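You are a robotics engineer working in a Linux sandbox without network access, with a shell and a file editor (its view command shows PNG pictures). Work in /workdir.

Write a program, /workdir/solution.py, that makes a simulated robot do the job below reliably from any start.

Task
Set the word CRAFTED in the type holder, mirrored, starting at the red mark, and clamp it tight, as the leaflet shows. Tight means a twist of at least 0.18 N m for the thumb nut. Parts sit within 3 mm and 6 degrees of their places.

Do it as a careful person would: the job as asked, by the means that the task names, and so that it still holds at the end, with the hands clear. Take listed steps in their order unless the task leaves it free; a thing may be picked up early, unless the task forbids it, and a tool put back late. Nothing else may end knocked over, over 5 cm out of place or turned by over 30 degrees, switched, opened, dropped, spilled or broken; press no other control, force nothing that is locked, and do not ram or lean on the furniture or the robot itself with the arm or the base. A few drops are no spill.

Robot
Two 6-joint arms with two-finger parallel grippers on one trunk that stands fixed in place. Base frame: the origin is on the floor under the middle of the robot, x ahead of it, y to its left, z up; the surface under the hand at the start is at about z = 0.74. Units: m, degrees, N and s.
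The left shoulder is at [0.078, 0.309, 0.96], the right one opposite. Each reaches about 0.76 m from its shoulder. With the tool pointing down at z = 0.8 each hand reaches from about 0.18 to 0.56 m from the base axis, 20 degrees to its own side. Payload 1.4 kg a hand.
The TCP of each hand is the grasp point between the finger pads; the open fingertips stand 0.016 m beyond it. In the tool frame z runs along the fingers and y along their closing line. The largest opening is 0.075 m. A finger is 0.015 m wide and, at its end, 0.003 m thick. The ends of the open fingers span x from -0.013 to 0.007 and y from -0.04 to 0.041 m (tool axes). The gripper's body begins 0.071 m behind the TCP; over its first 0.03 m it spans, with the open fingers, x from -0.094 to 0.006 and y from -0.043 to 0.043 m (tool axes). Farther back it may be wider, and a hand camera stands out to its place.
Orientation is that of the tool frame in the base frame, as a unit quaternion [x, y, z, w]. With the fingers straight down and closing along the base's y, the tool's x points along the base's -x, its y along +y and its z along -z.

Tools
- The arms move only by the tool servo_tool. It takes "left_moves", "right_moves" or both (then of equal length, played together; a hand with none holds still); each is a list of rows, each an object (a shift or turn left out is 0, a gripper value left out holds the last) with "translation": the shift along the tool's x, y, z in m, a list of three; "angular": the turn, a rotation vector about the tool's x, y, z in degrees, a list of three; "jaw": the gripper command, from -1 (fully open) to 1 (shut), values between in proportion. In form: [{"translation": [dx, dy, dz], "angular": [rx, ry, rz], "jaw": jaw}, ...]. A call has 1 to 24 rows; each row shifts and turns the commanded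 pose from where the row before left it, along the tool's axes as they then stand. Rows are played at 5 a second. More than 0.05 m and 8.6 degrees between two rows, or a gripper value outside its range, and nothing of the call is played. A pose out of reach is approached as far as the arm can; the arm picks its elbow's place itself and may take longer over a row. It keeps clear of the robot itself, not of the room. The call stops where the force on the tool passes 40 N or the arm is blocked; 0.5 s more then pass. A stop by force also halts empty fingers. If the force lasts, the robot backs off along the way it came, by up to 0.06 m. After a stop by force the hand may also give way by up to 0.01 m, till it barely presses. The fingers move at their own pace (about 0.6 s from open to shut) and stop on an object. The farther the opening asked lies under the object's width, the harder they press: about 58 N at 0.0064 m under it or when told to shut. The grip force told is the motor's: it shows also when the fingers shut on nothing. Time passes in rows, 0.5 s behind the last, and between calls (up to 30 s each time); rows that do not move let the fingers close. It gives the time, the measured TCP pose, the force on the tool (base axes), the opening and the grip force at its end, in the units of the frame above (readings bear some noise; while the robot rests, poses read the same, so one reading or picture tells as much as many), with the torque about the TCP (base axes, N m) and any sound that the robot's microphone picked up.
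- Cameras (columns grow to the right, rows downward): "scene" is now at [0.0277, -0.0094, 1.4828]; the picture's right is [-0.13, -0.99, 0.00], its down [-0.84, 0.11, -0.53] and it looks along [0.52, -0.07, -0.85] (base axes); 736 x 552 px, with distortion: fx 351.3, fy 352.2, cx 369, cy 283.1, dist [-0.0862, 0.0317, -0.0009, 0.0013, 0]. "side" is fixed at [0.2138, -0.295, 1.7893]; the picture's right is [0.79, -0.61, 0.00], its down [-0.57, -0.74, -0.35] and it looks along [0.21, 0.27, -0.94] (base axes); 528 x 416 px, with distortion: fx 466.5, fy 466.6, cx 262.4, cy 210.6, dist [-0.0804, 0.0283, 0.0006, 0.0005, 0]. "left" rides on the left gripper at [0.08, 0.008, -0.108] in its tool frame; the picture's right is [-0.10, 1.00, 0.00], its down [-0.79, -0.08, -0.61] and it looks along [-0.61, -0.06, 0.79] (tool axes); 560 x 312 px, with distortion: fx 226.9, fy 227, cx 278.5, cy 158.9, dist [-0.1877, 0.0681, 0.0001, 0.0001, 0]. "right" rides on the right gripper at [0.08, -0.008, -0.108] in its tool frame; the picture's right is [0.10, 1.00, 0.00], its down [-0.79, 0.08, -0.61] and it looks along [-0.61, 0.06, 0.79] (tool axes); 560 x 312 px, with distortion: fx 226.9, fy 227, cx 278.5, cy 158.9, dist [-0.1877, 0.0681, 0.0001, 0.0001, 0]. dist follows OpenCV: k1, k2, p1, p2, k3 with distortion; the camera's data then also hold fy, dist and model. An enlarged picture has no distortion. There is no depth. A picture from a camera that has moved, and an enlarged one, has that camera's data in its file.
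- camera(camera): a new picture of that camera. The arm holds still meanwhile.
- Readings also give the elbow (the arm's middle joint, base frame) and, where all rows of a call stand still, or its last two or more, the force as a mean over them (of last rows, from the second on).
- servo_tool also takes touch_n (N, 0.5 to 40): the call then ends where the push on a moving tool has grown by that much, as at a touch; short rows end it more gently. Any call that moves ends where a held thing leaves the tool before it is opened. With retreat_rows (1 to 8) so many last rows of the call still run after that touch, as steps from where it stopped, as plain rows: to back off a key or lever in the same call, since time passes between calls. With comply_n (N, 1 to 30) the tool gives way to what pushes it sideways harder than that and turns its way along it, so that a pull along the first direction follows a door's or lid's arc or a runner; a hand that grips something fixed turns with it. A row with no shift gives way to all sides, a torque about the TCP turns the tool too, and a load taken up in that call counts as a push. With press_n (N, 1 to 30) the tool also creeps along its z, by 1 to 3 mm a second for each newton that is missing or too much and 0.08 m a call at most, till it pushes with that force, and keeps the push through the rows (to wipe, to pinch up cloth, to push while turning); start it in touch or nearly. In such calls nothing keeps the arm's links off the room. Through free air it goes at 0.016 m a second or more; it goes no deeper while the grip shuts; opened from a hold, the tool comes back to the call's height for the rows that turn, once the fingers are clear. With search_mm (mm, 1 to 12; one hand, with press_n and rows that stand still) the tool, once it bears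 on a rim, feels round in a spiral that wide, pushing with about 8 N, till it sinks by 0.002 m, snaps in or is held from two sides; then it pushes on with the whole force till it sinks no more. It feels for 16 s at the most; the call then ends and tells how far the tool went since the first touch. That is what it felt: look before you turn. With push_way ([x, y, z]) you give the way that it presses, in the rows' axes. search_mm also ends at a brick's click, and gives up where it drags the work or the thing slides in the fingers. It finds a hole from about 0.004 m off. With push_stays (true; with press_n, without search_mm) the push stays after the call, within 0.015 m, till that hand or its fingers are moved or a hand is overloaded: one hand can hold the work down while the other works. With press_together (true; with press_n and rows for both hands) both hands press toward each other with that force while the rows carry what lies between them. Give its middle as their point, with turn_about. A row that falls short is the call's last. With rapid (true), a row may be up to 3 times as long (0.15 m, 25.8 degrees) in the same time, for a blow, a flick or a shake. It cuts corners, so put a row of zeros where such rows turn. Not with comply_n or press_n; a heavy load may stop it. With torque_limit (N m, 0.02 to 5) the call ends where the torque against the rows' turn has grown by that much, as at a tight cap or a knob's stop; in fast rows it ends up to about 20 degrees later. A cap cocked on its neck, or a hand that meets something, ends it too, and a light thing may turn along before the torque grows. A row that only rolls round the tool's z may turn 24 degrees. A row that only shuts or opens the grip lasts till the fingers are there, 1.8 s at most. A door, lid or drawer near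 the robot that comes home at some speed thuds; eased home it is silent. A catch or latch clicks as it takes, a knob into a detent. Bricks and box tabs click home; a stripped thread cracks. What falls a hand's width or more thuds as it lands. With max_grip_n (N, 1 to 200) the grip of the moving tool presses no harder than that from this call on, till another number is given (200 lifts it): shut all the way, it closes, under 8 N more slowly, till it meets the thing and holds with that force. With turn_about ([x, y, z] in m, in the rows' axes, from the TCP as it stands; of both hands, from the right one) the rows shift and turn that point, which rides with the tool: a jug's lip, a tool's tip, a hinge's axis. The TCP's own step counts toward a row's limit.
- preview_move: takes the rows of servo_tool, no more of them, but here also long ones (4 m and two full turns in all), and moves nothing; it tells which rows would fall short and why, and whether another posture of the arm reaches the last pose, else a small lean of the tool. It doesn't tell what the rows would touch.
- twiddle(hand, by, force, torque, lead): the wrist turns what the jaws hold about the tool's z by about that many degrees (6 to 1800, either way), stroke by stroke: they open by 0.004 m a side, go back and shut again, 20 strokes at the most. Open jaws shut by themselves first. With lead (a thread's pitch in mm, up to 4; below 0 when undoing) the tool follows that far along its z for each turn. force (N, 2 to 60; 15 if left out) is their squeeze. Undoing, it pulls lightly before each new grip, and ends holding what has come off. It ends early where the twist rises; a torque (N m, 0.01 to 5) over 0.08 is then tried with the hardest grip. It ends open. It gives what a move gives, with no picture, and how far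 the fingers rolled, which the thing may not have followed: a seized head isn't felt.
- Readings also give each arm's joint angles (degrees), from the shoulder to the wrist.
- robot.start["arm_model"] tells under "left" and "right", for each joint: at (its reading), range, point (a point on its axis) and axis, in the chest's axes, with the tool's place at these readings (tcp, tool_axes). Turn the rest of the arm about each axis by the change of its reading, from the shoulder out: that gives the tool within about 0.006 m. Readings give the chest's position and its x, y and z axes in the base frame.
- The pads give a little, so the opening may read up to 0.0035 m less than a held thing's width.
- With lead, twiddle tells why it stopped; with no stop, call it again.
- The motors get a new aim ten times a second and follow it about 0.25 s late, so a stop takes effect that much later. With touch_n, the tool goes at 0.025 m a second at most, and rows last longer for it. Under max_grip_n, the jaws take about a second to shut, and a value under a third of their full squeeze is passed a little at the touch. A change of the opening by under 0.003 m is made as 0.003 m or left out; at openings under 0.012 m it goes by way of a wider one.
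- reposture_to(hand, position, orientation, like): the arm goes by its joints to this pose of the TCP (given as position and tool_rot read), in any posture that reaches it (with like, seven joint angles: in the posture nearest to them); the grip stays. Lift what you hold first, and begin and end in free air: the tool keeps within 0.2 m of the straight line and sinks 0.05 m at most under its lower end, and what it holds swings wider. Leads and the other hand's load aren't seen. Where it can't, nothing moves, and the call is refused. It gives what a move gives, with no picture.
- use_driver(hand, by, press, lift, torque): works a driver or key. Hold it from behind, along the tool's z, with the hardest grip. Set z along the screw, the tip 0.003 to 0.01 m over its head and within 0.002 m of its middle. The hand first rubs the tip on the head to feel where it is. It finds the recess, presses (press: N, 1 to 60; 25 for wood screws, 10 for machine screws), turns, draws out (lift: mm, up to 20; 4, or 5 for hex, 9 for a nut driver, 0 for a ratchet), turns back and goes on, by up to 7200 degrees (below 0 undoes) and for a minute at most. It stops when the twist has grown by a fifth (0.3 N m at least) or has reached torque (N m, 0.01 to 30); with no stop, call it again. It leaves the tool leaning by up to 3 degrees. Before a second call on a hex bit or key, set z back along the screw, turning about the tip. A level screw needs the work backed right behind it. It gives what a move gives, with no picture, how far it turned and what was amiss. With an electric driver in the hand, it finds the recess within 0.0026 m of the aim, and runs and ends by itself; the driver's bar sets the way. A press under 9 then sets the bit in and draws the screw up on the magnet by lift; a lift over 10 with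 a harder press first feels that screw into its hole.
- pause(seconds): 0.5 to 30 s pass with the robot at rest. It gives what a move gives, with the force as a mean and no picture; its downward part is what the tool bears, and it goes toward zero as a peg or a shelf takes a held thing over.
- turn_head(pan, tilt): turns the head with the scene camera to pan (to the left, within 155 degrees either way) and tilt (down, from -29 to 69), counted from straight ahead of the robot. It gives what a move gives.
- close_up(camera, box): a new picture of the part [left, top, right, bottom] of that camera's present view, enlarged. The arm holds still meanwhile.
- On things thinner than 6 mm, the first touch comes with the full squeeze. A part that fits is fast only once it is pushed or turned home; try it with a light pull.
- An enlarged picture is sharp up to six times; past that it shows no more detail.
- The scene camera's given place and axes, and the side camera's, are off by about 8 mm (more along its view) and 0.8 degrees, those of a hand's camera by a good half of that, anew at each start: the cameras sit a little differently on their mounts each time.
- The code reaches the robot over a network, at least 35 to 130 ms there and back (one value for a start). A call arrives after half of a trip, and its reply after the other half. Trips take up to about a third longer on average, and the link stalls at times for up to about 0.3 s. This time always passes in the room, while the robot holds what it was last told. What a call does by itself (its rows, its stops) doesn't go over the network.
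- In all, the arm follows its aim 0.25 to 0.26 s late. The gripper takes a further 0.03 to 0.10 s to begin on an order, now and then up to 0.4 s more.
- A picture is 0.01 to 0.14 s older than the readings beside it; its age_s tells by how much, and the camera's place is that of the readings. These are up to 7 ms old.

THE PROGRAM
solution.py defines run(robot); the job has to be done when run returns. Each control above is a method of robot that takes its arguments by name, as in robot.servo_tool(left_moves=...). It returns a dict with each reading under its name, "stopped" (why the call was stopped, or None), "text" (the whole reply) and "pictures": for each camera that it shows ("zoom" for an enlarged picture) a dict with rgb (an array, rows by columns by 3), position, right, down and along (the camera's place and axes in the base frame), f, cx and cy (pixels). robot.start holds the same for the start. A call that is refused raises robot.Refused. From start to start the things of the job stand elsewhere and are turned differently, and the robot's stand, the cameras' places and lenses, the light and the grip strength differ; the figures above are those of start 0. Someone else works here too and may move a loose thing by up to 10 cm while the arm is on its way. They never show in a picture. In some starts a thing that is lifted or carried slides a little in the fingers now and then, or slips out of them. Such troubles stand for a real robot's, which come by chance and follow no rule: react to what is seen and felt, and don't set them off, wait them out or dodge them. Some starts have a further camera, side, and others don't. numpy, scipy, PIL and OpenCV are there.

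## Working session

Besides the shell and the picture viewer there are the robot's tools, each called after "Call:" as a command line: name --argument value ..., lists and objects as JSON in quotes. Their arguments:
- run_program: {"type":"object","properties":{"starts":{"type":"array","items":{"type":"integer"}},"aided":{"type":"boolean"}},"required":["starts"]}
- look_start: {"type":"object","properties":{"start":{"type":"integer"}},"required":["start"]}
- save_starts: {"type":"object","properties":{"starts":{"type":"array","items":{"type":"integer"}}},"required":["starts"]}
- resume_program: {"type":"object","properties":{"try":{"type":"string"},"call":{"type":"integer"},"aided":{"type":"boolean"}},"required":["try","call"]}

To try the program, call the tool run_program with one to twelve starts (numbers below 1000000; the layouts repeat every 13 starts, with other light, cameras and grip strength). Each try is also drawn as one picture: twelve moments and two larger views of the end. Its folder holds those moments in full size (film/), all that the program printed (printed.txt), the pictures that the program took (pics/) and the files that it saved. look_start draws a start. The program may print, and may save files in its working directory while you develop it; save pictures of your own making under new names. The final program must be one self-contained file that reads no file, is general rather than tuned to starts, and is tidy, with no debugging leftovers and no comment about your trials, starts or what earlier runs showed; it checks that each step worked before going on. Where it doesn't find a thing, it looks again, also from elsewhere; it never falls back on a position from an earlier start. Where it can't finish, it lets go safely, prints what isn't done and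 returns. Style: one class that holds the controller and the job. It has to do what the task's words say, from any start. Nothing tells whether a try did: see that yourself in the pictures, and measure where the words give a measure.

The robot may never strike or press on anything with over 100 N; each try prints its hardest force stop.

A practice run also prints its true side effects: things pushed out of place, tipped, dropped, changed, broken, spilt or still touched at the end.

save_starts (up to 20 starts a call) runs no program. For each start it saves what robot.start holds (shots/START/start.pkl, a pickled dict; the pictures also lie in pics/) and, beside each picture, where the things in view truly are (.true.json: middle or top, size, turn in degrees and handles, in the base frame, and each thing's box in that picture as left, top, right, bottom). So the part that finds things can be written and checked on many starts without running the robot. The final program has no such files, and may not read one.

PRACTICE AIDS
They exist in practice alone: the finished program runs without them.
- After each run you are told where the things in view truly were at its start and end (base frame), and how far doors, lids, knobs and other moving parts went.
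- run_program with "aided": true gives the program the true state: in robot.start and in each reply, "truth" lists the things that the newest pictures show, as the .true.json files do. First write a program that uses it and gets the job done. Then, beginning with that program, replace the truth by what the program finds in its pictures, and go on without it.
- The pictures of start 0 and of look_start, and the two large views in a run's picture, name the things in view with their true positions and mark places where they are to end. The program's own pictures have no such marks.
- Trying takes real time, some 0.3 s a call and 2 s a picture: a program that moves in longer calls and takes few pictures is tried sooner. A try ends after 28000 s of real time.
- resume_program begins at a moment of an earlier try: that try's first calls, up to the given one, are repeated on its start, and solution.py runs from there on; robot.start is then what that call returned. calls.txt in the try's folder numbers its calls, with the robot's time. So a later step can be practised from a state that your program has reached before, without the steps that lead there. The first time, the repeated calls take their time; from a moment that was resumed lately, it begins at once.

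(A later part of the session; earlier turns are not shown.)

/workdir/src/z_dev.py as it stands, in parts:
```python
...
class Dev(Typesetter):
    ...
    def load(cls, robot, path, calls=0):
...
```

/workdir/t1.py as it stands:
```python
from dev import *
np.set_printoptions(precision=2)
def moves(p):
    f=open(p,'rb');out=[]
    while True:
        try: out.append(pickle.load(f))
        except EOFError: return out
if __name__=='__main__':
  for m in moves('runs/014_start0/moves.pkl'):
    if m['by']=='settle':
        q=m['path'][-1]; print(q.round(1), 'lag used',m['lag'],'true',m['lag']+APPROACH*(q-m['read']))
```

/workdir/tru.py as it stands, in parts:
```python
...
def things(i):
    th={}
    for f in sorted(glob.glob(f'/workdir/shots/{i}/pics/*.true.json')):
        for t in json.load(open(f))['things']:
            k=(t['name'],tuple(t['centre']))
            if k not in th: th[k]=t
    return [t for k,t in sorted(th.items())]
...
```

```bash
cd /workdir && cat src/z_dev.py dev.py t_survey.py t_plan.py; ls runs
```

```text
import pickle, time, sys
np.set_printoptions(precision=2, suppress=True, linewidth=200)


def overlay(view, parts, covers=()):
    im = view.rgb[:, :, ::-1].astype(np.uint8).copy()
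    for k, (form, T) in enumerate(parts):
        idx = visible_edges(view, form, T, covers)
        for p in project(view, apply(T, form.points[idx]))[::2]:
            cv2.circle(im, (int(p[0] * 16), int(p[1] * 16)), 8, [(255, 0, 255), (0, 255, 255), (255, 255, 0)][k % 3], -1, cv2.LINE_AA, 4)
    return im


class Dev(Typesetter):
    count = 0
    calls = 0
    loud = False
    truth = []

    def note(self, *a):
        out = []
        for v in a:
            if isinstance(v, np.ndarray) and v.shape == (6,):
                v = np.r_[v[:3] * 1e3, np.degrees(v[3:])].round(1)
            out.append(round(v, 4) if isinstance(v, float) else v)
        print(f"[{self.calls} t{self.reply['t']:.0f}]", *out)

    def note2(self, *a):
        if self.loud or a[0] == "stud" or (a[0] == "row" and a[1] in ROW[len(self.row):][:1] and len(self.row) >= self.known - 1): self.note(*a)

    known = 0

    def survey(self):
        self.known = len(self.row) + 1
        super().survey()
        if self.overview is not None:
            v = self.overview; im = v.rgb[:, :, ::-1].astype(np.uint8).copy()
            for it in self.obstacles():
                h = cv2.convexHull(project(v, apply(it.T, it.form.corners)).astype(np.int32))
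                cv2.polylines(im, [h], True, (255, 0, 255))
                if it in self.loose: cv2.putText(im, it.name[:2], tuple(map(int, h[:, 0].min(0) - [0, 3])), 0, 0.4, (255, 255, 255))
            cv2.imwrite(f"v{self.calls:04d}_survey.jpg", im)
        self.dump(f"s{self.calls}.pkl")

    def call(self, control, **k):
        self.calls += 1
        r = super().call(control, **k)
        if r.get("truth"):
            self.truth = r["truth"]
        if r.get("stopped"):
            self.note("STOP", control, r["stopped"])
        if "sound" in r.get("text", "") or "heard" in r.get("text", ""):
            self.note("SOUND", [l for l in r["text"].split("\n") if "sound" in l or "heard" in l])
        return r

    def snap(self, tag, view, parts, covers=()):
        self.count += 1
        cv2.imwrite(f"v{self.calls:04d}_{tag}.jpg", overlay(view, parts, covers), [cv2.IMWRITE_JPEG_QUALITY, 90])

    def true_of(self, item):
        m = middle_of(item)
        c = [t for t in self.truth if "board" not in t["name"] and "centre" in t]
        return min(c, key=lambda t: np.linalg.norm(m - t["centre"])) if c else None

    def look(self, arm, item, reach, view):
        before, tool = item.T, self.tool(arm)
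        r = super().look(arm, item, reach, view)
        view.T = self.tool(arm) @ arm.eye
        if self.loud or not r: self.note("look", arm.name[0], item.name, "ok" if r else "FAIL", "item", gap(before, item.T), "tool", gap(tool, self.tool(arm)))
        self.snap("look_" + item.name, view, [(self.assembly() if item is self.holder else item.form, item.T)], self.covers(arm, item))
        return r

    def look_at_held(self, arm, view):
        tool, item = self.tool(arm), arm.held
        before = arm.hold
        r = super().look_at_held(arm, view)
        if self.loud or not r or np.linalg.norm(gap(before, arm.hold)[:3]) > 0.002: self.note("held", item.name, "ok" if r else "FAIL", gap(before, arm.hold))
        self.snap("held_" + item.name, view, [(item.form, tool @ arm.hold)], self.covers(arm, item))
        return r

    def dump(self, name="state.pkl"):
        pickle.dump({k: v for k, v in self.__dict__.items() if k not in ("robot", "reply", "truth")}, open(name, "wb"))

    @classmethod
    def load(cls, robot, path, calls=0):
        J = cls.__new__(cls)
        J.__dict__.update(pickle.load(open("/workdir/runs/" + path, "rb")))
        J.robot, J.reply = robot, robot.start
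        for k, v in Typesetter(Record(start=pickle.load(open("/workdir/shots/0/start.pkl", "rb")))).__dict__.items():
            J.__dict__.setdefault(k, v)
        if "t" not in J.reply:
            J.call("pause", seconds=0.5)
        return J

    def resync(self):
        for arm in self.arms:
            p, r = self.reply[arm.name + "_position"], self.reply[arm.name + "_tool_rot"]
            arm.aim = self.reading(arm.name); arm.goal = ik(arm.base, arm.aim); arm.way = np.zeros(6); arm.lag = LAG_ON.copy(); arm.slack = np.zeros(6)
            self.call("reposture_to", hand=arm.name, position=p, orientation=r)

    def tell(self, tag, arm):
        r = self.reply
        lines = [l for l in r["text"].split("\n") if not l.startswith(("left_", "right_", "chest", "head", "t:", "truth")) and "allow a turn" not in l]
        self.note(tag, (self.tool(arm)[:3, 3] * 1e3).round(1), r[arm.name + "_ft_force"], r[arm.name + "_torque"], arm.opening, arm.read.round(1).tolist(), " | ".join(lines)[:420])

    def peek(self, names, tag="peek", point=None):
        v = self.head_view(self.holder.T[:3, 3] if point is None else point, 5.5)
        self.snap(tag, v, [])
        self.note([(t["name"], t["centre"], t.get("yaw"), t.get("tilt")) for t in self.truth if any(n in t["name"] for n in names) and apart(t["centre"], self.holder.T) < 0.15])

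    def follow(self, arm, path, jaw=None, **options):
        before = arm.read
        r = super().follow(arm, path, jaw, **options)
        with open("moves.pkl", "ab") as f:
            pickle.dump(dict(arm=arm.name, before=before, path=np.array(path), way=arm.way, lag=arm.lag, read=arm.read, held=arm.held and arm.held.name,
                             by=sys._getframe(2).f_code.co_name), f)
        return r
import sys,pickle,glob,json,time
exec(compile(''.join(open(f).read() for f in sorted(glob.glob('/workdir/src/[a-y]_*.py'))),'/workdir/all.py','exec'))
open('/workdir/all.py','w').write(''.join(open(f).read() for f in sorted(glob.glob('/workdir/src/[a-y]_*.py'))))
from plot import grid,plot
np.set_printoptions(precision=4,suppress=True,linewidth=170)
def draw(view,parts,T,covers=(),im=None,col=(255,0,255),z=1):
    if im is None: im=cv2.resize(view.rgb[:,:,::-1].astype(np.uint8),None,fx=z,fy=z,interpolation=cv2.INTER_CUBIC).copy()
    for form,place in parts:
        idx=visible_edges(view,form,T@place,covers)
        for p in project(view,apply(T@place,form.points[idx])):
            cv2.circle(im,(int(((p[0]+.5)*z-.5)*16),int(((p[1]+.5)*z-.5)*16)),10,col,-1,cv2.LINE_AA,4)
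    return im
def shapefit(make,par,groups,iters=4,reach=3):
    """groups: list of dict(views,T,covers,prior,spread,kw)"""
    from scipy.spatial import cKDTree
    keys=list(par)
    for it in range(iters):
        A=np.eye(len(keys))*0.5;bb=np.zeros(len(keys))
        for g in groups:
            kw=g.get('kw',{})
            form=make(**par,**kw)
            kws=g.get('kws',[kw]*len(g['views']))
            r=refine([(v,[(make(**par,**k),np.eye(4))]) for v,k in zip(g['views'],kws)],g['T'],g['T'],g['spread'],g.get('covers',()),reaches=(4,3,2,2)); g['T']=T=r.T; g['support']=r.support
            Js=[];o=[];w=[]
            for view,kw in zip(g['views'],kws):
                form=make(**par,**kw)
                D=[]
                for k in keys:
                    f2=make(**{**par,k:par[k]+0.01},**kw)
                    d,i=cKDTree(np.c_[f2.points,np.abs(f2.tangents)*1e-4]).query(np.c_[form.points,np.abs(form.tangents)*1e-4])
                    dd=(f2.points[i]-form.points)/0.01; dd[d>5e-5]=0; D.append(dd)
                D=np.array(D)
                idx=visible_edges(view,form,T,g.get('covers',()))
                if not len(idx): continue
                world,pix,nor=edge_pixels(view,T,form.points[idx],form.tangents[idx])
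                off,cl=edge_offsets(view,pix,nor,reach)
                depth=apply(inv(view.T),world)[:,2:]
                pull=np.c_[nor*view.f,-((pix-view.centre)*nor).sum(1)]/depth@view.T[:3,:3].T
                Js.append(np.c_[pull,np.cross(world-T[:3,3],pull),np.einsum('kni,ni->nk',D[:,idx]@T[:3,:3].T,pull)]);o.append(off);w.append(cl/(1+(off/(0.4*reach))**2))
            J=np.concatenate(Js);o=np.concatenate(o);w=np.concatenate(w)
            H=J.T@(J*w[:,None]);gv=J.T@(w*o); Hp=np.linalg.inv(H[:6,:6]+np.linalg.inv(g['spread']))
            A+=H[6:,6:]-H[6:,:6]@Hp@H[:6,6:]; bb+=gv[6:]-H[6:,:6]@Hp@gv[:6]
        d=np.linalg.solve(A,bb)
        par={k:par[k]+d[i] for i,k in enumerate(keys)}
    print({k:(round(float(par[k]),2),round(float(np.sqrt(np.linalg.inv(A)[i,i])),2)) for i,k in enumerate(keys)},[round(g['support'],2) for g in groups])
    return par

def tool(l,h): return pose(l['read'][h+'_position'],Rotation.from_quat(l['read'][h+'_tool_rot']).as_matrix())
def state(run, call):
    J=Typesetter.__new__(Typesetter); J.__dict__.update(pickle.load(open(f'/workdir/runs/{run}/s{call}.pkl','rb'))); J.note=J.note2=lambda *a:None
    return J
from dev import *
class Fake:
    def __init__(s,st):
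        s.start=pickle.load(open(f'shots/{st}/start.pkl','rb')); s.log=pickle.load(open(f'runs/007_start{st}/log.pkl','rb')); s.n=0
        s.start['pictures']['scene']=s.log[0]['pic']
    def turn_head(s,**k): return {}
    def camera(s,camera): return {'pictures':{'scene':s.log[0]['pic']}}
    def close_up(s,camera,box):
        s.n+=1
        if box[2]-box[0]>300: return {'pictures':{'zoom':s.log[1]['pic']}}
        p=s.log[0]['pic'];K=np.array([[p['f'],0,p['cx']],[0,p['fy'],p['cy']],[0,0,1]])
        c=cv2.undistortPoints(np.array([[[(box[0]+box[2])/2,(box[1]+box[3])/2]]]),K,p['dist'])[0,0]; f=p['f']*736/(box[2]-box[0])*0.97
        cx,cy=368-f*c[0],276-f*c[1]; im=np.zeros((552,736,3),np.uint8)
        for l in s.log[1:]:
            q=l['pic'];k=f/q['f'];M=np.array([[k,0,cx-k*q['cx']],[0,k,cy-k*q['cy']]])
            w=cv2.warpAffine(q['rgb'],M,(736,552),flags=cv2.INTER_CUBIC);m=cv2.erode(cv2.warpAffine(np.ones((552,736),np.uint8),M,(736,552)),np.ones((7,7)))>0
            im[m]=w[m]
        return {'pictures':{'zoom':dict(rgb=im,f=f,cx=cx,cy=cy)}}
if __name__=='__main__':
  from tru import things
  ims=[]
  for st in map(int,sys.argv[1:]):
    r=Fake(st);J=Typesetter(r);J.note2=lambda *a:None;J.park=lambda a:(setattr(a,'read',np.array([40*a.outward,-5,105,73,0,0])),setattr(a,'parked',True));t0=time.time();J.survey()
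    tr=things(st)+[t for l in r.log for t in l['truth']]
    h=[t for t in tr if t['name']=='type holder'][0];off=np.array(h['centre'][:2])-J.holder.T[:2,3]
    out=[]
    for it in [J.holder,J.plate]+J.loose:
        m=middle_of(it);m[:2]+=off;t=min([t for t in tr if 'board' not in t['name']],key=lambda t:apart(m,t['centre']))
        d=(m-t['centre'])*1e3;nm=t['name'].split()[-1]
        ok=nm.lower()==it.name.lower()
        out.append(f"{it.name}{'' if ok else '!'+nm}({d[0]:.0f},{d[1]:.0f},{d[2]:.0f}"+(f",y{wrap(yaw_of(it.T)-t['yaw'],180 if it.name=='spacer' else 360):.0f}" if it.name not in('nut','brass','unknown') else '')+(f",{it.stance},t{t['tilt']},{heading(it.T[:3,2]):.0f}/{t['yaw']}" if it.stance!='upright' else '')+(f",s{it.support:.2f}" if it.support else '')+")")
    print(st,r.n,round(time.time()-t0,1),(off*1e3).round(),[f.name[0] for f in J.fixtures],' '.join(out))
    v=J.overview;im=v.rgb[:,:,::-1].astype(np.uint8).copy()
    for it in J.obstacles(): cv2.polylines(im,[cv2.convexHull(project(v,apply(it.T,it.form.corners)).astype(np.int32))],True,(255,0,255))
    ims.append(im[130:400])
  grid(ims[:8],2,'pics/m.png')
from dev import *
from tru import things
from t_survey import Fake
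def world(st):
    r=Fake(st);J=Typesetter(r);J.note2=lambda *a:None;J.park=lambda a:(setattr(a,'read',np.array([40*a.outward,-5,105,73,0,0])),setattr(a,'parked',True));J.survey();J.note=lambda *a:None
    return J
def show(J,item,place,out):
    for step in range(4):
        t0=time.time();m=J.plan(item,J.holder.T@place,True)
        if m is None: out.append(f'{item.name}:NONE');return
        T=item.T@m.grip; q=J.joints_for(m.arm,T); tilt=np.degrees(np.arcsin(-T[2,0]))
        sw=wrap(heading(-T[:3,0])-bearing(item))
        if m.spot is None:
            q2=J.joints_for(m.arm,J.holder.T@place@m.grip)
            out.append(f"{item.name}:{m.arm.name[0]}t{tilt:.0f}e{q[2]:.0f}/{q2[2]:.0f}");break
        out.append(f"{item.name}{'' if item.stance=='upright' else '_'+item.stance}>{m.arm.name[0]}s{sw:.0f}t{tilt:.0f}/{np.degrees(np.arcsin(-m.spot[2,0])):.0f}e{q[2]:.0f}c{m.cost:.0f}")
        T=m.spot@inv(m.grip)
        if lean_of(T)<30:
            item.T=flat([*T[:2,3],TABLE],yaw_of(T));item.stance='upright'
        else: item.T=T
    J.loose=[o for o in J.loose if o is not item]
if __name__=='__main__':
  for st in map(int,sys.argv[1:]):
    J=world(st);out=[];t0=time.time()
    for name in ROW:
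        c=[i for i in J.loose if i.name==name] or [i for i in J.loose if i.name=='brass']
        it=c[0];it.name=name;it.form=piece_shape(name)
        show(J,it,J.entry(name),out)
        J.row.append(thing(name,piece_shape(name),J.holder.T@packed(name)))
    show(J,J.plate,pose([0,0,0.025]),out); J.plate.T=J.holder.T@pose([0,0,0.02])
    for side,nut in zip((-1,1),[i for i in J.loose if i.name=='nut']):
        place=pose([side*STUD_AT*MM,0,0.0315]);show(J,nut,place,out)
        nut.T=J.holder.T@pose([side*STUD_AT*MM,0,0.024]);J.nuts[side]=nut
        s=J.plan_strokes(nut);out.append(s and f"[{s.arm.name[0]} t{s.tilt} {s.first-s.last:.0f}]" or '[NONE]')
    print(st,round(time.time()-t0),' '.join(out))
002_start2
003_start2
004_start2
005_start2
006_start0
006_start1
006_start7
007_start0
007_start10
007_start11
007_start12
007_start3
007_start5
007_start6
007_start7
007_start8
007_start9
008_start0
009_start0
010_start0
011_start0
013_start0
014_start0
015_start0
016_start0
017_start0
018_start0
019_start0
020_start0
021_start0
021_start2
022_start2
023_start2
```

View /workdir/start0/pics/000_scene.png

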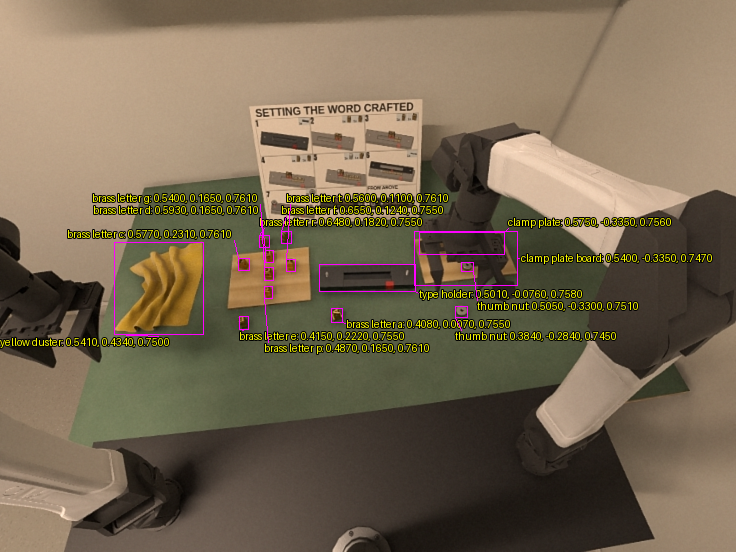

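```bash
cd /workdir && cut -c1-220 runs/021_start2/printed.txt | sed -n 1,140p
```

```text
[10 t5] survey 14 [('brass', 's', 0.75), ('F', 'u', 0.92), ('nut', 'u', 0.53)]
[34 t46] advance C upright left direct [9.0, 56.0, 68.0, 62.0, -24.0, 105.0]
[37 t54] face C C 0.7021 2.8859
[47 t68] line_up C [-4.2  3.5 15.6  0.1 -0.2 -0.3]
[52 t83] line_up C [-0.6 -1.1 11.6 -0.3 -0.1 -0.1]
[57 t98] line_up C [ 2.6  0.7 18.9  0.6 -0.2 -0.2]
[58 t100] lowered -0.0002
[67 t112] row C 0.75 -0.3 -0.3
[70 t112] survey 13 [('brass', 's', 0.73), ('F', 'u', 0.92)]
[70 t112] advance R upright left [ 0.32 -0.08] [2.0, 68.0, 55.0, 16.0, -19.0, 23.0]
[72 t120] face R R 0.9336 0.5265
[95 t158] survey 13 [('F', 'u', 0.92), ('brass', 's', 0.74)]
[95 t158] advance R upright left direct [-50.0, 60.0, 62.0, 63.0, -24.0, 103.0]
[98 t169] face R R 0.9359 -0.892
[109 t187] held R ok [ 1.2  0.1  2.4 -0.3  0.2  0.2]
[115 t202] held R ok [ 2.2 -0.1  1.9  0.5  2.6  0.3]
[115 t202] line_up R [-1.2  2.6 14.9  0.7  2.1 -1.1]
[120 t217] line_up R [ 0.4 -1.1 14.5  0.   0.2 -0.1]
[125 t232] line_up R [-1.6 -1.8 13.3 -0.3  0.3 -0. ]
[127 t236] line_up R [ 0.4  0.6 15.3  0.2  0.1 -0. ]
[128 t238] lowered 0.0004
[137 t250] row R 0.81 -0.2 -0.2
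[138 t250] survey 12 [('F', 'u', 0.92), ('brass', 's', 0.74)]
[140 t254] advance brass side left [0.32 0.04] [-4.0, 25.0, 148.0, -32.0, -22.0, 27.0]
[154 t284] held brass ok [-2.2 -0.   2.2 -0.3 -1.4 -0.1]
[165 t298] survey 12 [('F', 'u', 0.92)]
[165 t298] advance A upright left direct [-38.0, 39.0, 102.0, 44.0, -24.0, 101.0]
[168 t309] face A A 0.8544 3.0503
[187 t345] line_up A [ 1.1  0.6 13.3  0.6 -0.1 -0.8]
[188 t348] lowered 0.0113
[194 t364] line_up A [ 1.4  0.9 14.   0.5 -0.  -0.2]
[199 t379] line_up A [-2.1 -1.  13.9 -0.2  0.2  0.2]
[200 t381] lowered -0.0
[209 t392] row A 0.79 -0.9 -0.4
[210 t392] survey 11 [('F', 'u', 0.92)]
[212 t398] advance F upright left direct [-24.0, 72.0, 40.0, 67.0, 30.0, -81.0]
[214 t404] face F F 0.8346 -1.3758
[233 t443] line_up F [-1.9  0.2 16.7  0.1  0.6  1.2]
[234 t446] lowered -0.0005
[243 t458] row F 0.84 -1.3 -0.2
[244 t458] survey 10 []
[244 t458] advance T upright left direct [-16.0, 43.0, 94.0, 25.0, 3.0, -5.0]
[246 t463] face T T 0.5855 1.3552
[257 t482] held T ok [ 2.8  0.1  1.9 -0.3  2.9 -0.3]
[257 t482] line_up T [-1.8  1.2 11.6  0.   2.9  1. ]
[262 t497] line_up T [ 0.9  2.5 17.1  0.3 -0.5  0.1]
[267 t512] line_up T [-0.6 -0.8 14.4 -0.   0.   0. ]
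[268 t514] lowered -0.0003
[277 t526] row T 0.81 -0.6 -0.3
[278 t526] survey 9 []
[278 t526] advance E upright left direct [2.0, 41.0, 97.0, 30.0, 5.0, -16.0]
[280 t530] face E E 0.6683 1.1423
[290 t547] held E ok [ 1.7  0.2  1.4 -0.3  2.7  0.5]
[296 t562] line_up E [-0.5 -0.1 14.6  0.  -0.1  0.5]
[297 t565] lowered -0.0001
[305 t576] row E 0.78 -0.5 -0.2
[306 t576] survey 8 []
[306 t576] advance D upright left [ 0.32 -0.08] [-11.0, 64.0, 52.0, 50.0, 1.0, 1.0]
[308 t581] face D D 0.8722 1.8341
[322 t607] held D ok [-2.4  0.1  3.3 -0.1 -7.2  0.2]
[334 t623] survey 8 []
[334 t623] advance D upright left direct [-60.0, 54.0, 74.0, 53.0, 1.0, 93.0]
[337 t631] face D D 0.9454 -0.7776
[356 t676] line_up D [ 0.4  0.2 16.7 -0.   0.1 -0.7]
[357 t679] lowered 0.0008
[366 t690] row D 0.78 -1.5 -0.4
[367 t690] survey 8 [('D', 'u', 1.11)]
[369 t695] advance D upright left direct [-28.0, 62.0, 55.0, 58.0, -12.0, 65.0]
[371 t702] face D D 1.013 0.3552
[390 t737] line_up D [-1.9 -0.8 16.2  0.2  0.1  0. ]
[391 t740] lowered 0.0003
[400 t751] row D 0.79 -0.6 -0.4
[400 t751] row spacer 0.38 -1.1 -1.1
[401 t751] survey 6 []
[401 t751] advance plate upright right direct [1.0, 73.0, 38.0, 70.0, 31.0, -91.0]
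[422 t799] line_up plate [ 2.9  1.  21.6 -0.   0.1 -0.2]
[426 t810] line_up plate [ 0.1 -0.3 20.7  0.6  0.1 -0.1]
[431 t826] line_up plate [-0.5 -1.7 11.5 -0.2 -0.1  0. ]
[436 t842] line_up plate [-0.4  2.4 18.1  0.6  0.5 -0.1]
[441 t858] line_up plate [-0.1  0.4 14.7 -0.3  0.1 -0.2]
[443 t862] lowered 0.0001 [-1.9  0.7  0.2 -0.7  0.2 -0.1]
[449 t871] stud 1 0.23 34.3
[449 t871] stud -1 0.18 31.3
[450 t871] survey 5 []
[450 t871] advance nut upright right direct [36.0, 51.0, 82.0, 34.0, 1.0, 1.0]
[465 t900] line_up nut [-1.1 -0.5  7.9 -0.1  0.3  1.1]
[470 t915] line_up nut [-1.7  3.1 11.9  0.6  0.3  0. ]
[475 t930] line_up nut [-0.8 -0.5  7.6  0.  -0.1  0.2]
[477 t932] nut lowered [-1.1  1.1  3.9] 0.0036
[483 t948] line_up nut [ 1.8 -3.1  4.1 -0.6 -0.4 -0.1]
[488 t963] line_up nut [ 1.5 -2.5  4.  -0.7 -0.2  0.1]
[493 t978] line_up nut [-0.4 -1.1  8.1 -0.1 -0.2 -0.1]
[498 t993] line_up nut [ 1.  -2.1  6.9 -0.4 -0.2 -0. ]
[503 t1008] line_up nut [ 0.4  0.1  7.1 -0.2 -0.1  0.1]
[505 t1010] nut lowered [ 0.4  0.4 -0.9] -0.0004
[511 t1019] stud 1 0.72 31.5
[511 t1019] stud -1 0.18 29.1
[512 t1019] survey 4 []
[512 t1019] advance nut upright right direct [0.0, 52.0, 82.0, 46.0, 35.0, -88.0]
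[529 t1052] line_up nut [ 2.3  1.9  8.1  0.1 -0.1  0.7]
[534 t1067] line_up nut [-2.5  1.3 10.2  0.9  0.6  0.3]
[536 t1071] line_up nut [ 0.3 -0.1  7.2 -0.  -0.  -0.1]
[538 t1073] nut lowered [-0.3  0.2 -0.2] -0.0001
[544 t1085] stud 1 0.74 31.5
[544 t1085] stud -1 0.68 31.6
[544 t1085] survey 3 []
[547 t1094] look r nut FAIL item [0. 0. 0. 0. 0. 0.] tool [0. 0. 0. 0. 0. 0.]
Looking again, as the nut isn't on its stud.
[551 t1112] stud 1 0.74 31.6
[551 t1112] stud -1 0.66 31.6
[551 t1112] survey 3 []
[554 t1121] look r nut FAIL item [0. 0. 0. 0. 0. 0.] tool [0. 0. 0. 0. 0. 0.]
Looking again, as the nut isn't on its stud.
[558 t1138] stud 1 0.73 31.5
[558 t1138] stud -1 0.68 31.7
[558 t1138] survey 3 []
[564 t1159] look r nut FAIL item [0. 0. 0. 0. 0. 0.] tool [0. 0. 0. 0. 0. 0.]
Looking again, as the nut isn't on its stud.
[568 t1175] stud 1 0.73 31.4
[568 t1175] stud -1 0.67 31.5
[568 t1175] survey 3 []
[641 t1398] heights [32.4, 32.0, 31.5, 30.9, 30.4, 30.0, 29.5, 29.0, 28.4, 27.9]
[665 t1431] twists 0.06 [0.02, 0.01, 0.01, 0.04, 0.04, 0.05, 0.08, 0.02, 0.06, 0.03, 0.06, 0.03, 0.04, 0.03, 0.04, 0.05, 0.04, 0.05, -0.01, 0.04, 0.02, 0.0]
[670 t1440] stroke 0.08 27.2243
[693 t1465] twists 0.07 [0.01, -0.02, 0.03, 0.02, 0.04, 0.02, 0.04, 0.05, 0.05, 0.01, 0.0, 0.03, 0.02, 0.03, 0.01, 0.04, -0.01, 0.04, -0.01, -0.01, -0.07]
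[698 t1473] stroke 0.05 26.8599
[721 t1504] twists 0.06 [0.01, 0.04, 0.05, 0.03, 0.02, 0.03, 0.03, 0.04, 0.04, 0.04, 0.04, 0.03, 0.06, 0.05, 0.03, -0.02, 0.07, 0.02, 0.0, 0.01, 0.01]
[726 t1513] stroke 0.07 26.1868
[735 t1523] twists 0.07 [0.03, 0.05, 0.06, 0.13, 0.2, 0.25, 0.35]
[741 t1538] stroke 0.35 26.1005
[745 t1547] stud 1 0.66 25.8
[745 t1547] stud -1 0.7 31.6
[745 t1547] survey 2 []
[803 t1703] heights [31.7, 30.9, 30.1, 29.9, 29.4, 28.7, 28.4, 27.7]
[828 t1731] twists 0.06 [0.03, 0.05, -0.01, 0.07, 0.05, 0.07, 0.06, 0.07, 0.05, 0.04, 0.05, 0.05, 0.04, 0.08, 0.08, 0.07, 0.07, 0.05, 0.05, 0.03, 0.01, 0.0, 0.03]
[839 t1758] stroke 0.08 27.3159
[862 t1784] twists 0.07 [-0.01, 0.01, 0.0, 0.07, 0.04, 0.06, 0.06, 0.0, 0.04, 0.04, 0.06, 0.03, 0.06, 0.05, 0.03, 0.05, 0.04, 0.05, 0.0, 0.04, 0.03]
[871 t1805] stroke 0.07 26.7655
[894 t1831] twists 0.07 [0.01, 0.07, 0.03, 0.01, 0.06, 0.06, -0.01, 0.02, 0.08, 0.04, 0.02, 0.04, 0.06, 0.03, 0.03, 0.04, 0.05, -0.03, 0.04, 0.02, 0.0]
[901 t1845] stroke 0.08 26.2098
```

```bash
cd /workdir && ls runs/021_start2/ | tr '\n' ' ' | cut -c1-3500; echo; ls runs/021_start2/pics | wc -l; head -5 runs/021_start2/calls.txt | cut -c1-300; cat mont.py t3.py
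```

```text
calls.txt film film.png moves.pkl pics printed.txt s10.pkl s1007.pkl s138.pkl s165.pkl s210.pkl s244.pkl s278.pkl s306.pkl s334.pkl s367.pkl s401.pkl s450.pkl s512.pkl s544.pkl s551.pkl s558.pkl s568.pkl s70.pkl s745.pkl s95.pkl s987.pkl solution.py v0010_survey.jpg v0019_look_holder.jpg v0021_look_holder.jpg v0031_look_holder.jpg v0033_look_holder.jpg v0037_look_C.jpg v0039_look_C.jpg v0044_held_C.jpg v0045_held_C.jpg v0045_look_holder.jpg v0047_held_C.jpg v0047_look_holder.jpg v0052_held_C.jpg v0052_look_holder.jpg v0057_held_C.jpg v0057_look_holder.jpg v0070_survey.jpg v0072_look_R.jpg v0074_look_R.jpg v0076_look_R.jpg v0078_look_R.jpg v0084_held_R.jpg v0095_survey.jpg v0098_look_R.jpg v0100_look_R.jpg v0102_look_R.jpg v0104_look_R.jpg v0109_held_R.jpg v0110_held_R.jpg v0110_look_holder.jpg v0115_held_R.jpg v0115_look_holder.jpg v0120_held_R.jpg v0120_look_holder.jpg v0125_held_R.jpg v0125_look_holder.jpg v0127_held_R.jpg v0127_look_holder.jpg v0138_survey.jpg v0142_look_brass.jpg v0144_look_brass.jpg v0146_look_brass.jpg v0148_look_brass.jpg v0154_held_brass.jpg v0165_survey.jpg v0168_look_A.jpg v0170_look_A.jpg v0172_look_A.jpg v0174_look_A.jpg v0176_look_A.jpg v0181_held_A.jpg v0182_held_A.jpg v0182_look_holder.jpg v0187_held_A.jpg v0187_look_holder.jpg v0194_held_A.jpg v0194_look_holder.jpg v0199_held_A.jpg v0199_look_holder.jpg v0210_survey.jpg v0214_look_F.jpg v0216_look_F.jpg v0218_look_F.jpg v0220_look_F.jpg v0222_look_F.jpg v0227_held_F.jpg v0228_held_F.jpg v0228_look_holder.jpg v0233_held_F.jpg v0233_look_holder.jpg v0244_survey.jpg v0246_look_T.jpg v0248_look_T.jpg v0253_held_T.jpg v0254_held_T.jpg v0254_look_holder.jpg v0257_held_T.jpg v0257_look_holder.jpg v0262_held_T.jpg v0262_look_holder.jpg v0267_held_T.jpg v0267_look_holder.jpg v0278_survey.jpg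 v0280_look_E.jpg v0282_look_E.jpg v0284_look_E.jpg v0290_held_E.jpg v0291_held_E.jpg v0291_look_holder.jpg v0296_held_E.jpg v0296_look_holder.jpg v0306_survey.jpg v0308_look_D.jpg v0310_look_D.jpg v0312_look_D.jpg v0314_look_D.jpg v0316_look_D.jpg v0322_held_D.jpg v0334_survey.jpg v0337_look_D.jpg v0339_look_D.jpg v0341_look_D.jpg v0343_look_D.jpg v0350_held_D.jpg v0351_held_D.jpg v0351_look_holder.jpg v0356_held_D.jpg v0356_look_holder.jpg v0367_survey.jpg v0371_look_D.jpg v0373_look_D.jpg v0375_look_D.jpg v0377_look_D.jpg v0379_look_D.jpg v0384_held_D.jpg v0385_held_D.jpg v0385_look_holder.jpg v0390_held_D.jpg v0390_look_holder.jpg v0401_survey.jpg v0404_look_plate.jpg v0406_look_plate.jpg v0408_look_plate.jpg v0410_look_plate.jpg v0412_look_plate.jpg v0417_held_plate.jpg v0417_look_holder.jpg v0422_held_plate.jpg v0422_look_holder.jpg v0426_held_plate.jpg v0426_look_holder.jpg v0431_held_plate.jpg v0431_look_holder.jpg v0436_held_plate.jpg v0436_look_holder.jpg v0441_held_plate.jpg v0441_look_holder.jpg v0443_held_plate.jpg v0443_look_holder.jpg v0450_survey.jpg v0452_look_nut.jpg v0454_look_nut.jpg v0456_look_nut.jpg v0461_held_nut.jpg v0462_held_nut.jpg v0462_look_holder.jpg v0465_held_nut.jpg v0465_look_holder.jpg v0470_held_nut.jpg v0470_look_holder.jpg v0475_held_nut.jpg v0475_look_holder.jpg v0477_held_nut.jpg v0477_look_holder.jpg v0483_held_nut.jpg v0483_look_holder.jpg v0488_held_nut.jpg v0488_look_holder.jpg v0493_held_nut.jpg v0493_look_holder.jpg v0498_held_nut.jpg v0498_look_holder.jpg v0503_held_nut.jpg v0503_look_holder.jpg v0505_held_nut.jpg v0505_look_holder.jpg v0512_survey.jpg v0514_look_nut.jpg v0516_look_nut.jpg v0518_look_nut.jpg v0520_look_nut.jpg v0

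516
1 1.9 s servo_tool
2 4.1 s servo_tool
3 5.2 s turn_head
4 5.3 s camera
5 5.4 s close_up
import sys
from PIL import Image, ImageDraw
def mont(files,out,cols=2,scale=1.0,label=True):
    ims=[Image.open(f).convert('RGB') for f in files]
    ims=[im.resize((int(im.width*scale),int(im.height*scale)),Image.LANCZOS) if scale!=1 else im for im in ims]
    W=max(i.width for i in ims);H=max(i.height for i in ims)
    rows=(len(ims)+cols-1)//cols
    m=Image.new('RGB',(W*cols,H*rows))
    for j,im in enumerate(ims):
        if label: ImageDraw.Draw(im).text((3,3),files[j].split('/')[-1],fill=(255,0,255))
        m.paste(im,((j%cols)*W,(j//cols)*H))
    m.save(out)
if __name__=='__main__':
    mont(sys.argv[4:],sys.argv[1],int(sys.argv[2]),float(sys.argv[3]))
from dev import *
ims=[]
for run,call,p in (('021_start0',180,(302,367)),('021_start0',206,(302,367)),('021_start0',261,(347,352)),('021_start0',290,(347,352))):
    J=state(run,call); v=J.overview; s=sight_of(v,None); m=s.materials
    J.loose=[]; free=J.unexplained(s)
    cl=cloth_colour(v); print(cl)
    for b in blobs(morph(m.brass&free,cv2.MORPH_OPEN,2)):
        c=on_plane(v,b.mean(0),TABLE+0.018); print(call,b.mean(0).round(),len(b),round(len(b)*(np.linalg.norm(c-v.T[:3,3])/v.f)**2*1e4,2))
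    x,y=p; sl=np.s_[y-20:y+20,x-20:x+20]
    level=np.log(cv2.GaussianBlur(v.rgb,(0,0),0.7)+4)-np.log(cl+4); warm,cold=level[...,0]-level[...,1],level[...,2]-level[...,1]
    for a in (v.rgb[:,:,::-1],np.dstack([m.brass,m.green,m.red])*255,np.dstack([128+200*warm]*3),np.dstack([128+200*cold]*3)):
        ims.append(cv2.resize(np.clip(a[sl],0,255).astype(np.uint8),None,fx=5,fy=5,interpolation=0))
grid(ims,8,'pics/m.png')
```

```bash
cd /workdir && python3 mont.py pics/m.png 2 1.2 runs/021_start2/v0547_look_holder.jpg runs/021_start2/v0554_look_holder.jpg runs/021_start2/v0564_look_holder.jpg runs/021_start2/v057*_look_holder.jpg; ls runs/021_start2/v057*; ls runs/021_start2/pics | sed -n '1,6p;290,300p'; cat runs/021_start2/pics/150_*.json
```

```text
runs/021_start2/v0571_look_holder.jpg
runs/021_start2/v0571_look_nut.jpg
runs/021_start2/v0574_look_holder.jpg
runs/021_start2/v0574_look_nut.jpg
runs/021_start2/v0576_look_holder.jpg
runs/021_start2/v0576_look_nut.jpg
000_left.json
000_left.png
000_right.json
000_right.png
000_scene.json
000_scene.png
403_zoom.png
412_zoom.json
412_zoom.png
413_zoom.json
413_zoom.png
414_zoom.json
414_zoom.png
415_zoom.json
415_zoom.png
417_zoom.json
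417_zoom.pngcat: 'runs/021_start2/pics/150_*.json': No such file or directory
```

View /workdir/pics/m.png

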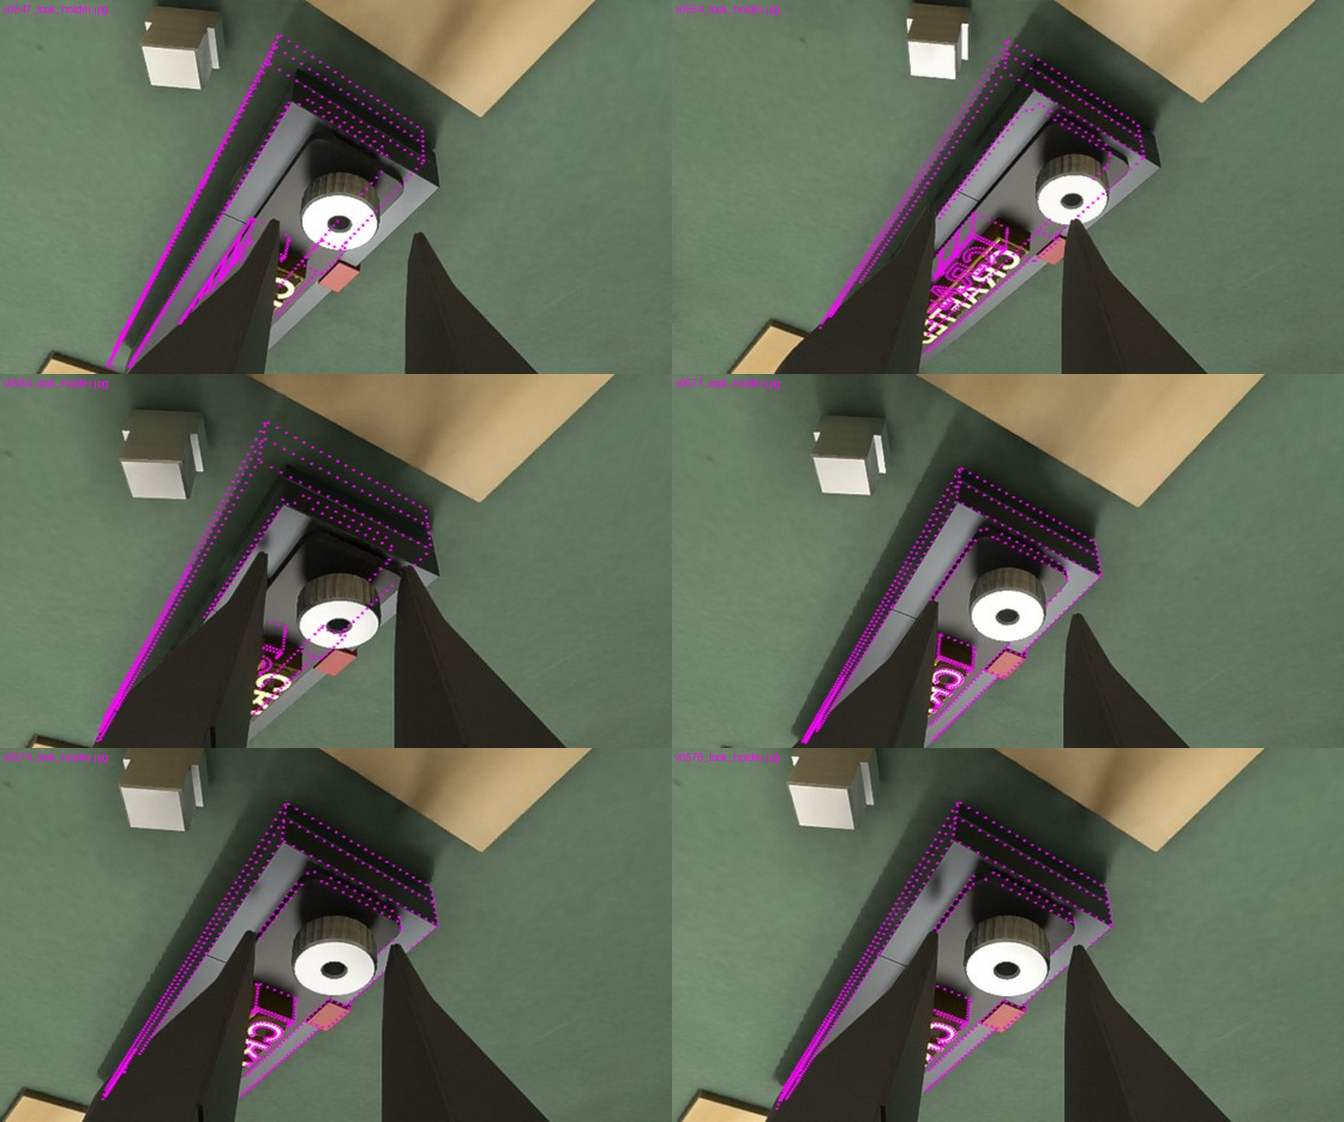

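```bash
cd /workdir && cat tru.py; cat > t8.py <<'E'
from dev import *
from tru import things
for st in list(range(13))+[16,24]:
    s=pickle.load(open(f'shots/{st}/start.pkl','rb'))
    seen={}
    for t in things(st): seen[(t['name'],tuple(t['centre']))]=t
    out=[]
    for t in seen.values():
        c=np.array(t['centre']); d=min(np.hypot(c[0]-0.06,c[1]-y) for y in(0.3,-0.3))
        if d>0.58 and not any(k in t['name'] for k in('board','leaf','duster')): out.append(f"{t['name'].split()[-1]}({c[0]:.3f},{c[1]:.3f}) d{d:.3f} y{t.get('yaw')} t{t.get('tilt')}")
    print(st,s['chest position'],out)
E
python3 t8.py; cat t4.py
```

```text
import json,glob,pickle
def things(i):
    th={}
    for f in sorted(glob.glob(f'/workdir/shots/{i}/pics/*.true.json')):
        for t in json.load(open(f))['things']:
            k=(t['name'],tuple(t['centre']))
            if k not in th: th[k]=t
    return [t for k,t in sorted(th.items())]
if __name__=='__main__':
  for i in range(7,13):
    d=pickle.load(open(f'shots/{i}/start.pkl','rb'))
    print('---',i,list(d['pictures']))
    print('; '.join(f"{t['name'].replace('brass letter ','')} {t['centre']} y{t.get('yaw')} t{t.get('tilt')}" for t in things(i) if 'duster' not in t['name']))
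0 [0.0, -0.0001, 0.96] ['spacer(0.657,-0.394) d0.604 y-180.0 t0', 'f(0.655,0.124) d0.620 y46.0 t0', 'r(0.648,0.182) d0.600 y-161.0 t0']
1 [-0.0, -0.0001, 0.96] ['d(0.676,0.186) d0.626 y-99.0 t0', 'f(0.588,0.027) d0.594 y-92.0 t0', 'r(0.746,0.230) d0.690 y95.0 t0']
2 [0.0, -0.0, 0.96] ['r(0.691,0.289) d0.631 y-115.0 t0']
3 [0.0, 0.0, 0.96] ['d(0.587,0.056) d0.581 y4.0 t0', 'r(0.738,0.117) d0.702 y106.0 t0']
4 [-0.0, 0.0, 0.96] ['spacer(0.707,-0.307) d0.647 y170.0 t0', 'd(0.653,0.156) d0.610 y146.0 t90', 'f(0.603,-0.040) d0.602 y-104.0 t0']
5 [-0.0, 0.0, 0.96] ['spacer(0.712,-0.459) d0.671 y90.0 t0', 'd(0.650,0.005) d0.660 y57.0 t0', 'f(0.598,0.062) d0.588 y-22.0 t0', 'r(0.648,0.185) d0.599 y142.0 t0']
6 [-0.0001, 0.0001, 0.96] ['spacer(0.647,-0.258) d0.589 y-128.0 t0', 'd(0.727,0.156) d0.682 y89.0 t0', 'f(0.660,0.039) d0.654 y-86.0 t0', 'r(0.661,0.253) d0.603 y-94.0 t0']
7 [0.0001, 0.0, 0.9601] ['spacer(0.668,-0.253) d0.610 y-176.0 t0', 'd(0.719,0.174) d0.671 y164.0 t0', 'f(0.651,0.059) d0.638 y175.0 t0', 'r(0.655,0.205) d0.603 y-101.0 t0']
8 [-0.0001, 0.0002, 0.9599] ['r(0.654,0.285) d0.594 y-173.0 t90']
9 [0.0002, -0.0001, 0.96] ['f(0.657,0.091) d0.633 y-5.0 t0']
10 [-0.0, -0.0001, 0.9599] ['d(0.670,0.041) d0.663 y103.0 t0', 'r(0.661,0.156) d0.618 y-80.0 t98']
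11 [-0.0, -0.0001, 0.9599] ['d(0.670,0.194) d0.619 y-157.0 t0']
12 [0.0001, -0.0, 0.9598] ['d(0.691,0.203) d0.638 y6.0 t0', 'f(0.640,-0.010) d0.648 y-89.0 t0', 'r(0.699,0.245) d0.641 y-3.0 t0']
16 [0.0, 0.0001, 0.9601] ['d(0.587,0.056) d0.581 y4.0 t0', 'r(0.738,0.117) d0.702 y106.0 t0']
24 [-0.0001, -0.0001, 0.96] ['d(0.670,0.194) d0.619 y-157.0 t0']
from t1 import *
run=sys.argv[1]; ms=moves(f'runs/{run}/moves.pkl'); a,b=int(sys.argv[2]),int(sys.argv[3]); step=int(sys.argv[4]) if len(sys.argv)>4 else 1
print(len(ms))
for i,m in list(enumerate(ms))[a:b:step]:
    if len(sys.argv)>5 and m['by'] not in sys.argv[5:]: continue
    q=m['path'][-1]; base=np.array([0.06,0.3 if m['arm']=='left' else -0.3,0.96])
    print(i,m['arm'][0],m['by'][:8],len(m['path']),q.round(),'lag',m['lag'].round(1),'miss',(m['read']-q).round(1),(gap(fk(base,q),fk(base,m['read']))[:3]*1e3).round(1))
```

```bash
cd /workdir && cat > t9.py <<'E'
from dev import *
f=open('runs/021_start0/moves.pkl','rb');M=[]
while True:
    try: M.append(pickle.load(f))
    except EOFError: break
np.set_printoptions(precision=1)
n=0
for i,m in enumerate(M):
    e=m['read']-m['path'][-1]
    if m['path'][:,2].min()<33 or np.abs(e).max()>4:
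        n+=1
        if n<25: print(i,m['arm'],m['by'],'min elbow',m['path'][:,2].min().round(1),'goal',m['path'][-1],'miss',e)
print(n)
E
python3 t9.py; grep -n -i "reach" runs/021_start0/printed.txt | head -5 | cut -c1-400
```

```text
387 left settle min elbow 32.2 goal [-33.   71.1  33.9  72.3  15.4 -92.2] miss [ 0.  -0.4  0.9 -0.5 -0.2  0.2]
389 left settle min elbow 30.3 goal [-33.3  72.   32.   73.2  15.5 -92.5] miss [ 0.  -0.5  0.5 -0.2 -0.  -0.2]
391 left wind_back min elbow 30.9 goal [-33.3  72.6  30.9  73.7  15.6 -92.5] miss [ 0.1 -0.9  2.6 -2.  -0.2  1.6]
392 left settle min elbow 30.9 goal [-33.3  71.6  32.8  72.7  15.6 -92.4] miss [ 0.   0.   0.5 -0.1 -0.2 -0. ]
393 left settle min elbow 30.2 goal [-33.3  72.2  31.9  73.   15.6 -92.3] miss [-0.1  0.1  0.6 -0.1 -0.  -0. ]
394 left settle min elbow 29.6 goal [-33.3  72.4  31.3  73.3  15.6 -92.3] miss [ 0.  -0.5  0.5 -0.5 -0.2  0.2]
395 left run_down min elbow 32.7 goal [-32.5  71.9  32.7  71.6 -14.5  88.5] miss [ 0.1 -0.   0.3 -1.2 -0.2 -1.9]
396 left wind_back min elbow 30.7 goal [-33.3  72.7  30.7  73.6  15.5 -92.3] miss [ 0.1  0.4  0.2 -0.4 -0.1  0.6]
397 left settle min elbow 28.2 goal [-33.3  72.8  29.9  73.9  15.5 -92.3] miss [-0.  -0.2  0.4 -0.2  0.1 -0.1]
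398 left settle min elbow 27.6 goal [-33.3  73.5  29.3  74.3  15.5 -92.3] miss [ 0.1  0.8 -0.8  0.6 -0.1 -0. ]
399 left settle min elbow 26.0 goal [-33.3  74.2  27.7  75.1  15.5 -92.3] miss [ 0.  -0.3  1.7 -1.1 -0.1 -0.1]
400 left run_down min elbow 30.9 goal [-32.5  72.9  30.9  72.6 -14.5  88.6] miss [-0.  -0.4  0.9 -1.4  0.2 -2. ]
401 left wind_back min elbow 28.7 goal [-33.3  73.8  28.7  74.6  15.5 -92.2] miss [-0.1 -0.8 -0.5 -2.4 -0.3  1.6]
402 left travel min elbow 28.7 goal [ 40.  -5. 105.  73.   0.   0.] miss [ 0.1 -1.  -1.6  1.5  0.4 -1. ]
404 left settle min elbow 31.7 goal [-32.9  71.4  33.4  72.2  15.6 -91.9] miss [ 0.   1.1 -0.5  0.1 -0.  -0.1]
406 left settle min elbow 29.0 goal [-33.3  72.7  30.7  73.6  15.5 -92.2] miss [-0.1  0.1  0.4  0.3 -0.  -0.1]
407 left settle min elbow 28.5 goal [-33.3  73.   30.2  73.7  15.6 -92.2] miss [-0.   0.1 -0.8  1.1  0.  -0. ]
408 left settle min elbow 26.9 goal [-33.3  73.9  28.6  74.7  15.6 -92.2] miss [ 0.  -0.5  1.2 -0.8 -0.1 -0. ]
409 left run_down min elbow 31.0 goal [-32.5  72.9  31.   72.5 -14.4  88.7] miss [ 0.  -0.2 -0.9 -0.9 -0.2 -1.5]
410 left wind_back min elbow 28.9 goal [-33.3  73.8  28.9  74.5  15.6 -92.1] miss [-0.1 -0.4  0.6 -0.8  0.1  0.3]
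411 left settle min elbow 26.1 goal [-33.3  73.5  27.8  74.6  15.5 -92.2] miss [-0.1  0.   0.5 -0.3  0.1  0. ]
412 left settle min elbow 25.4 goal [-33.3  74.6  27.1  75.3  15.6 -92.2] miss [ 0.  -0.7  1.4 -0.8  0.   0.1]
413 left settle min elbow 24.0 goal [-33.3  75.1  25.7  75.8  15.6 -92.2] miss [ 0.  -0.3  1.4 -0.5 -0.   0.1]
414 left run_down min elbow 26.7 goal [-32.5  75.1  26.7  74.6 -14.4  88.7] miss [ 0.  -2.1 -0.1 -2.2 -0.1 -1.2]
94
```

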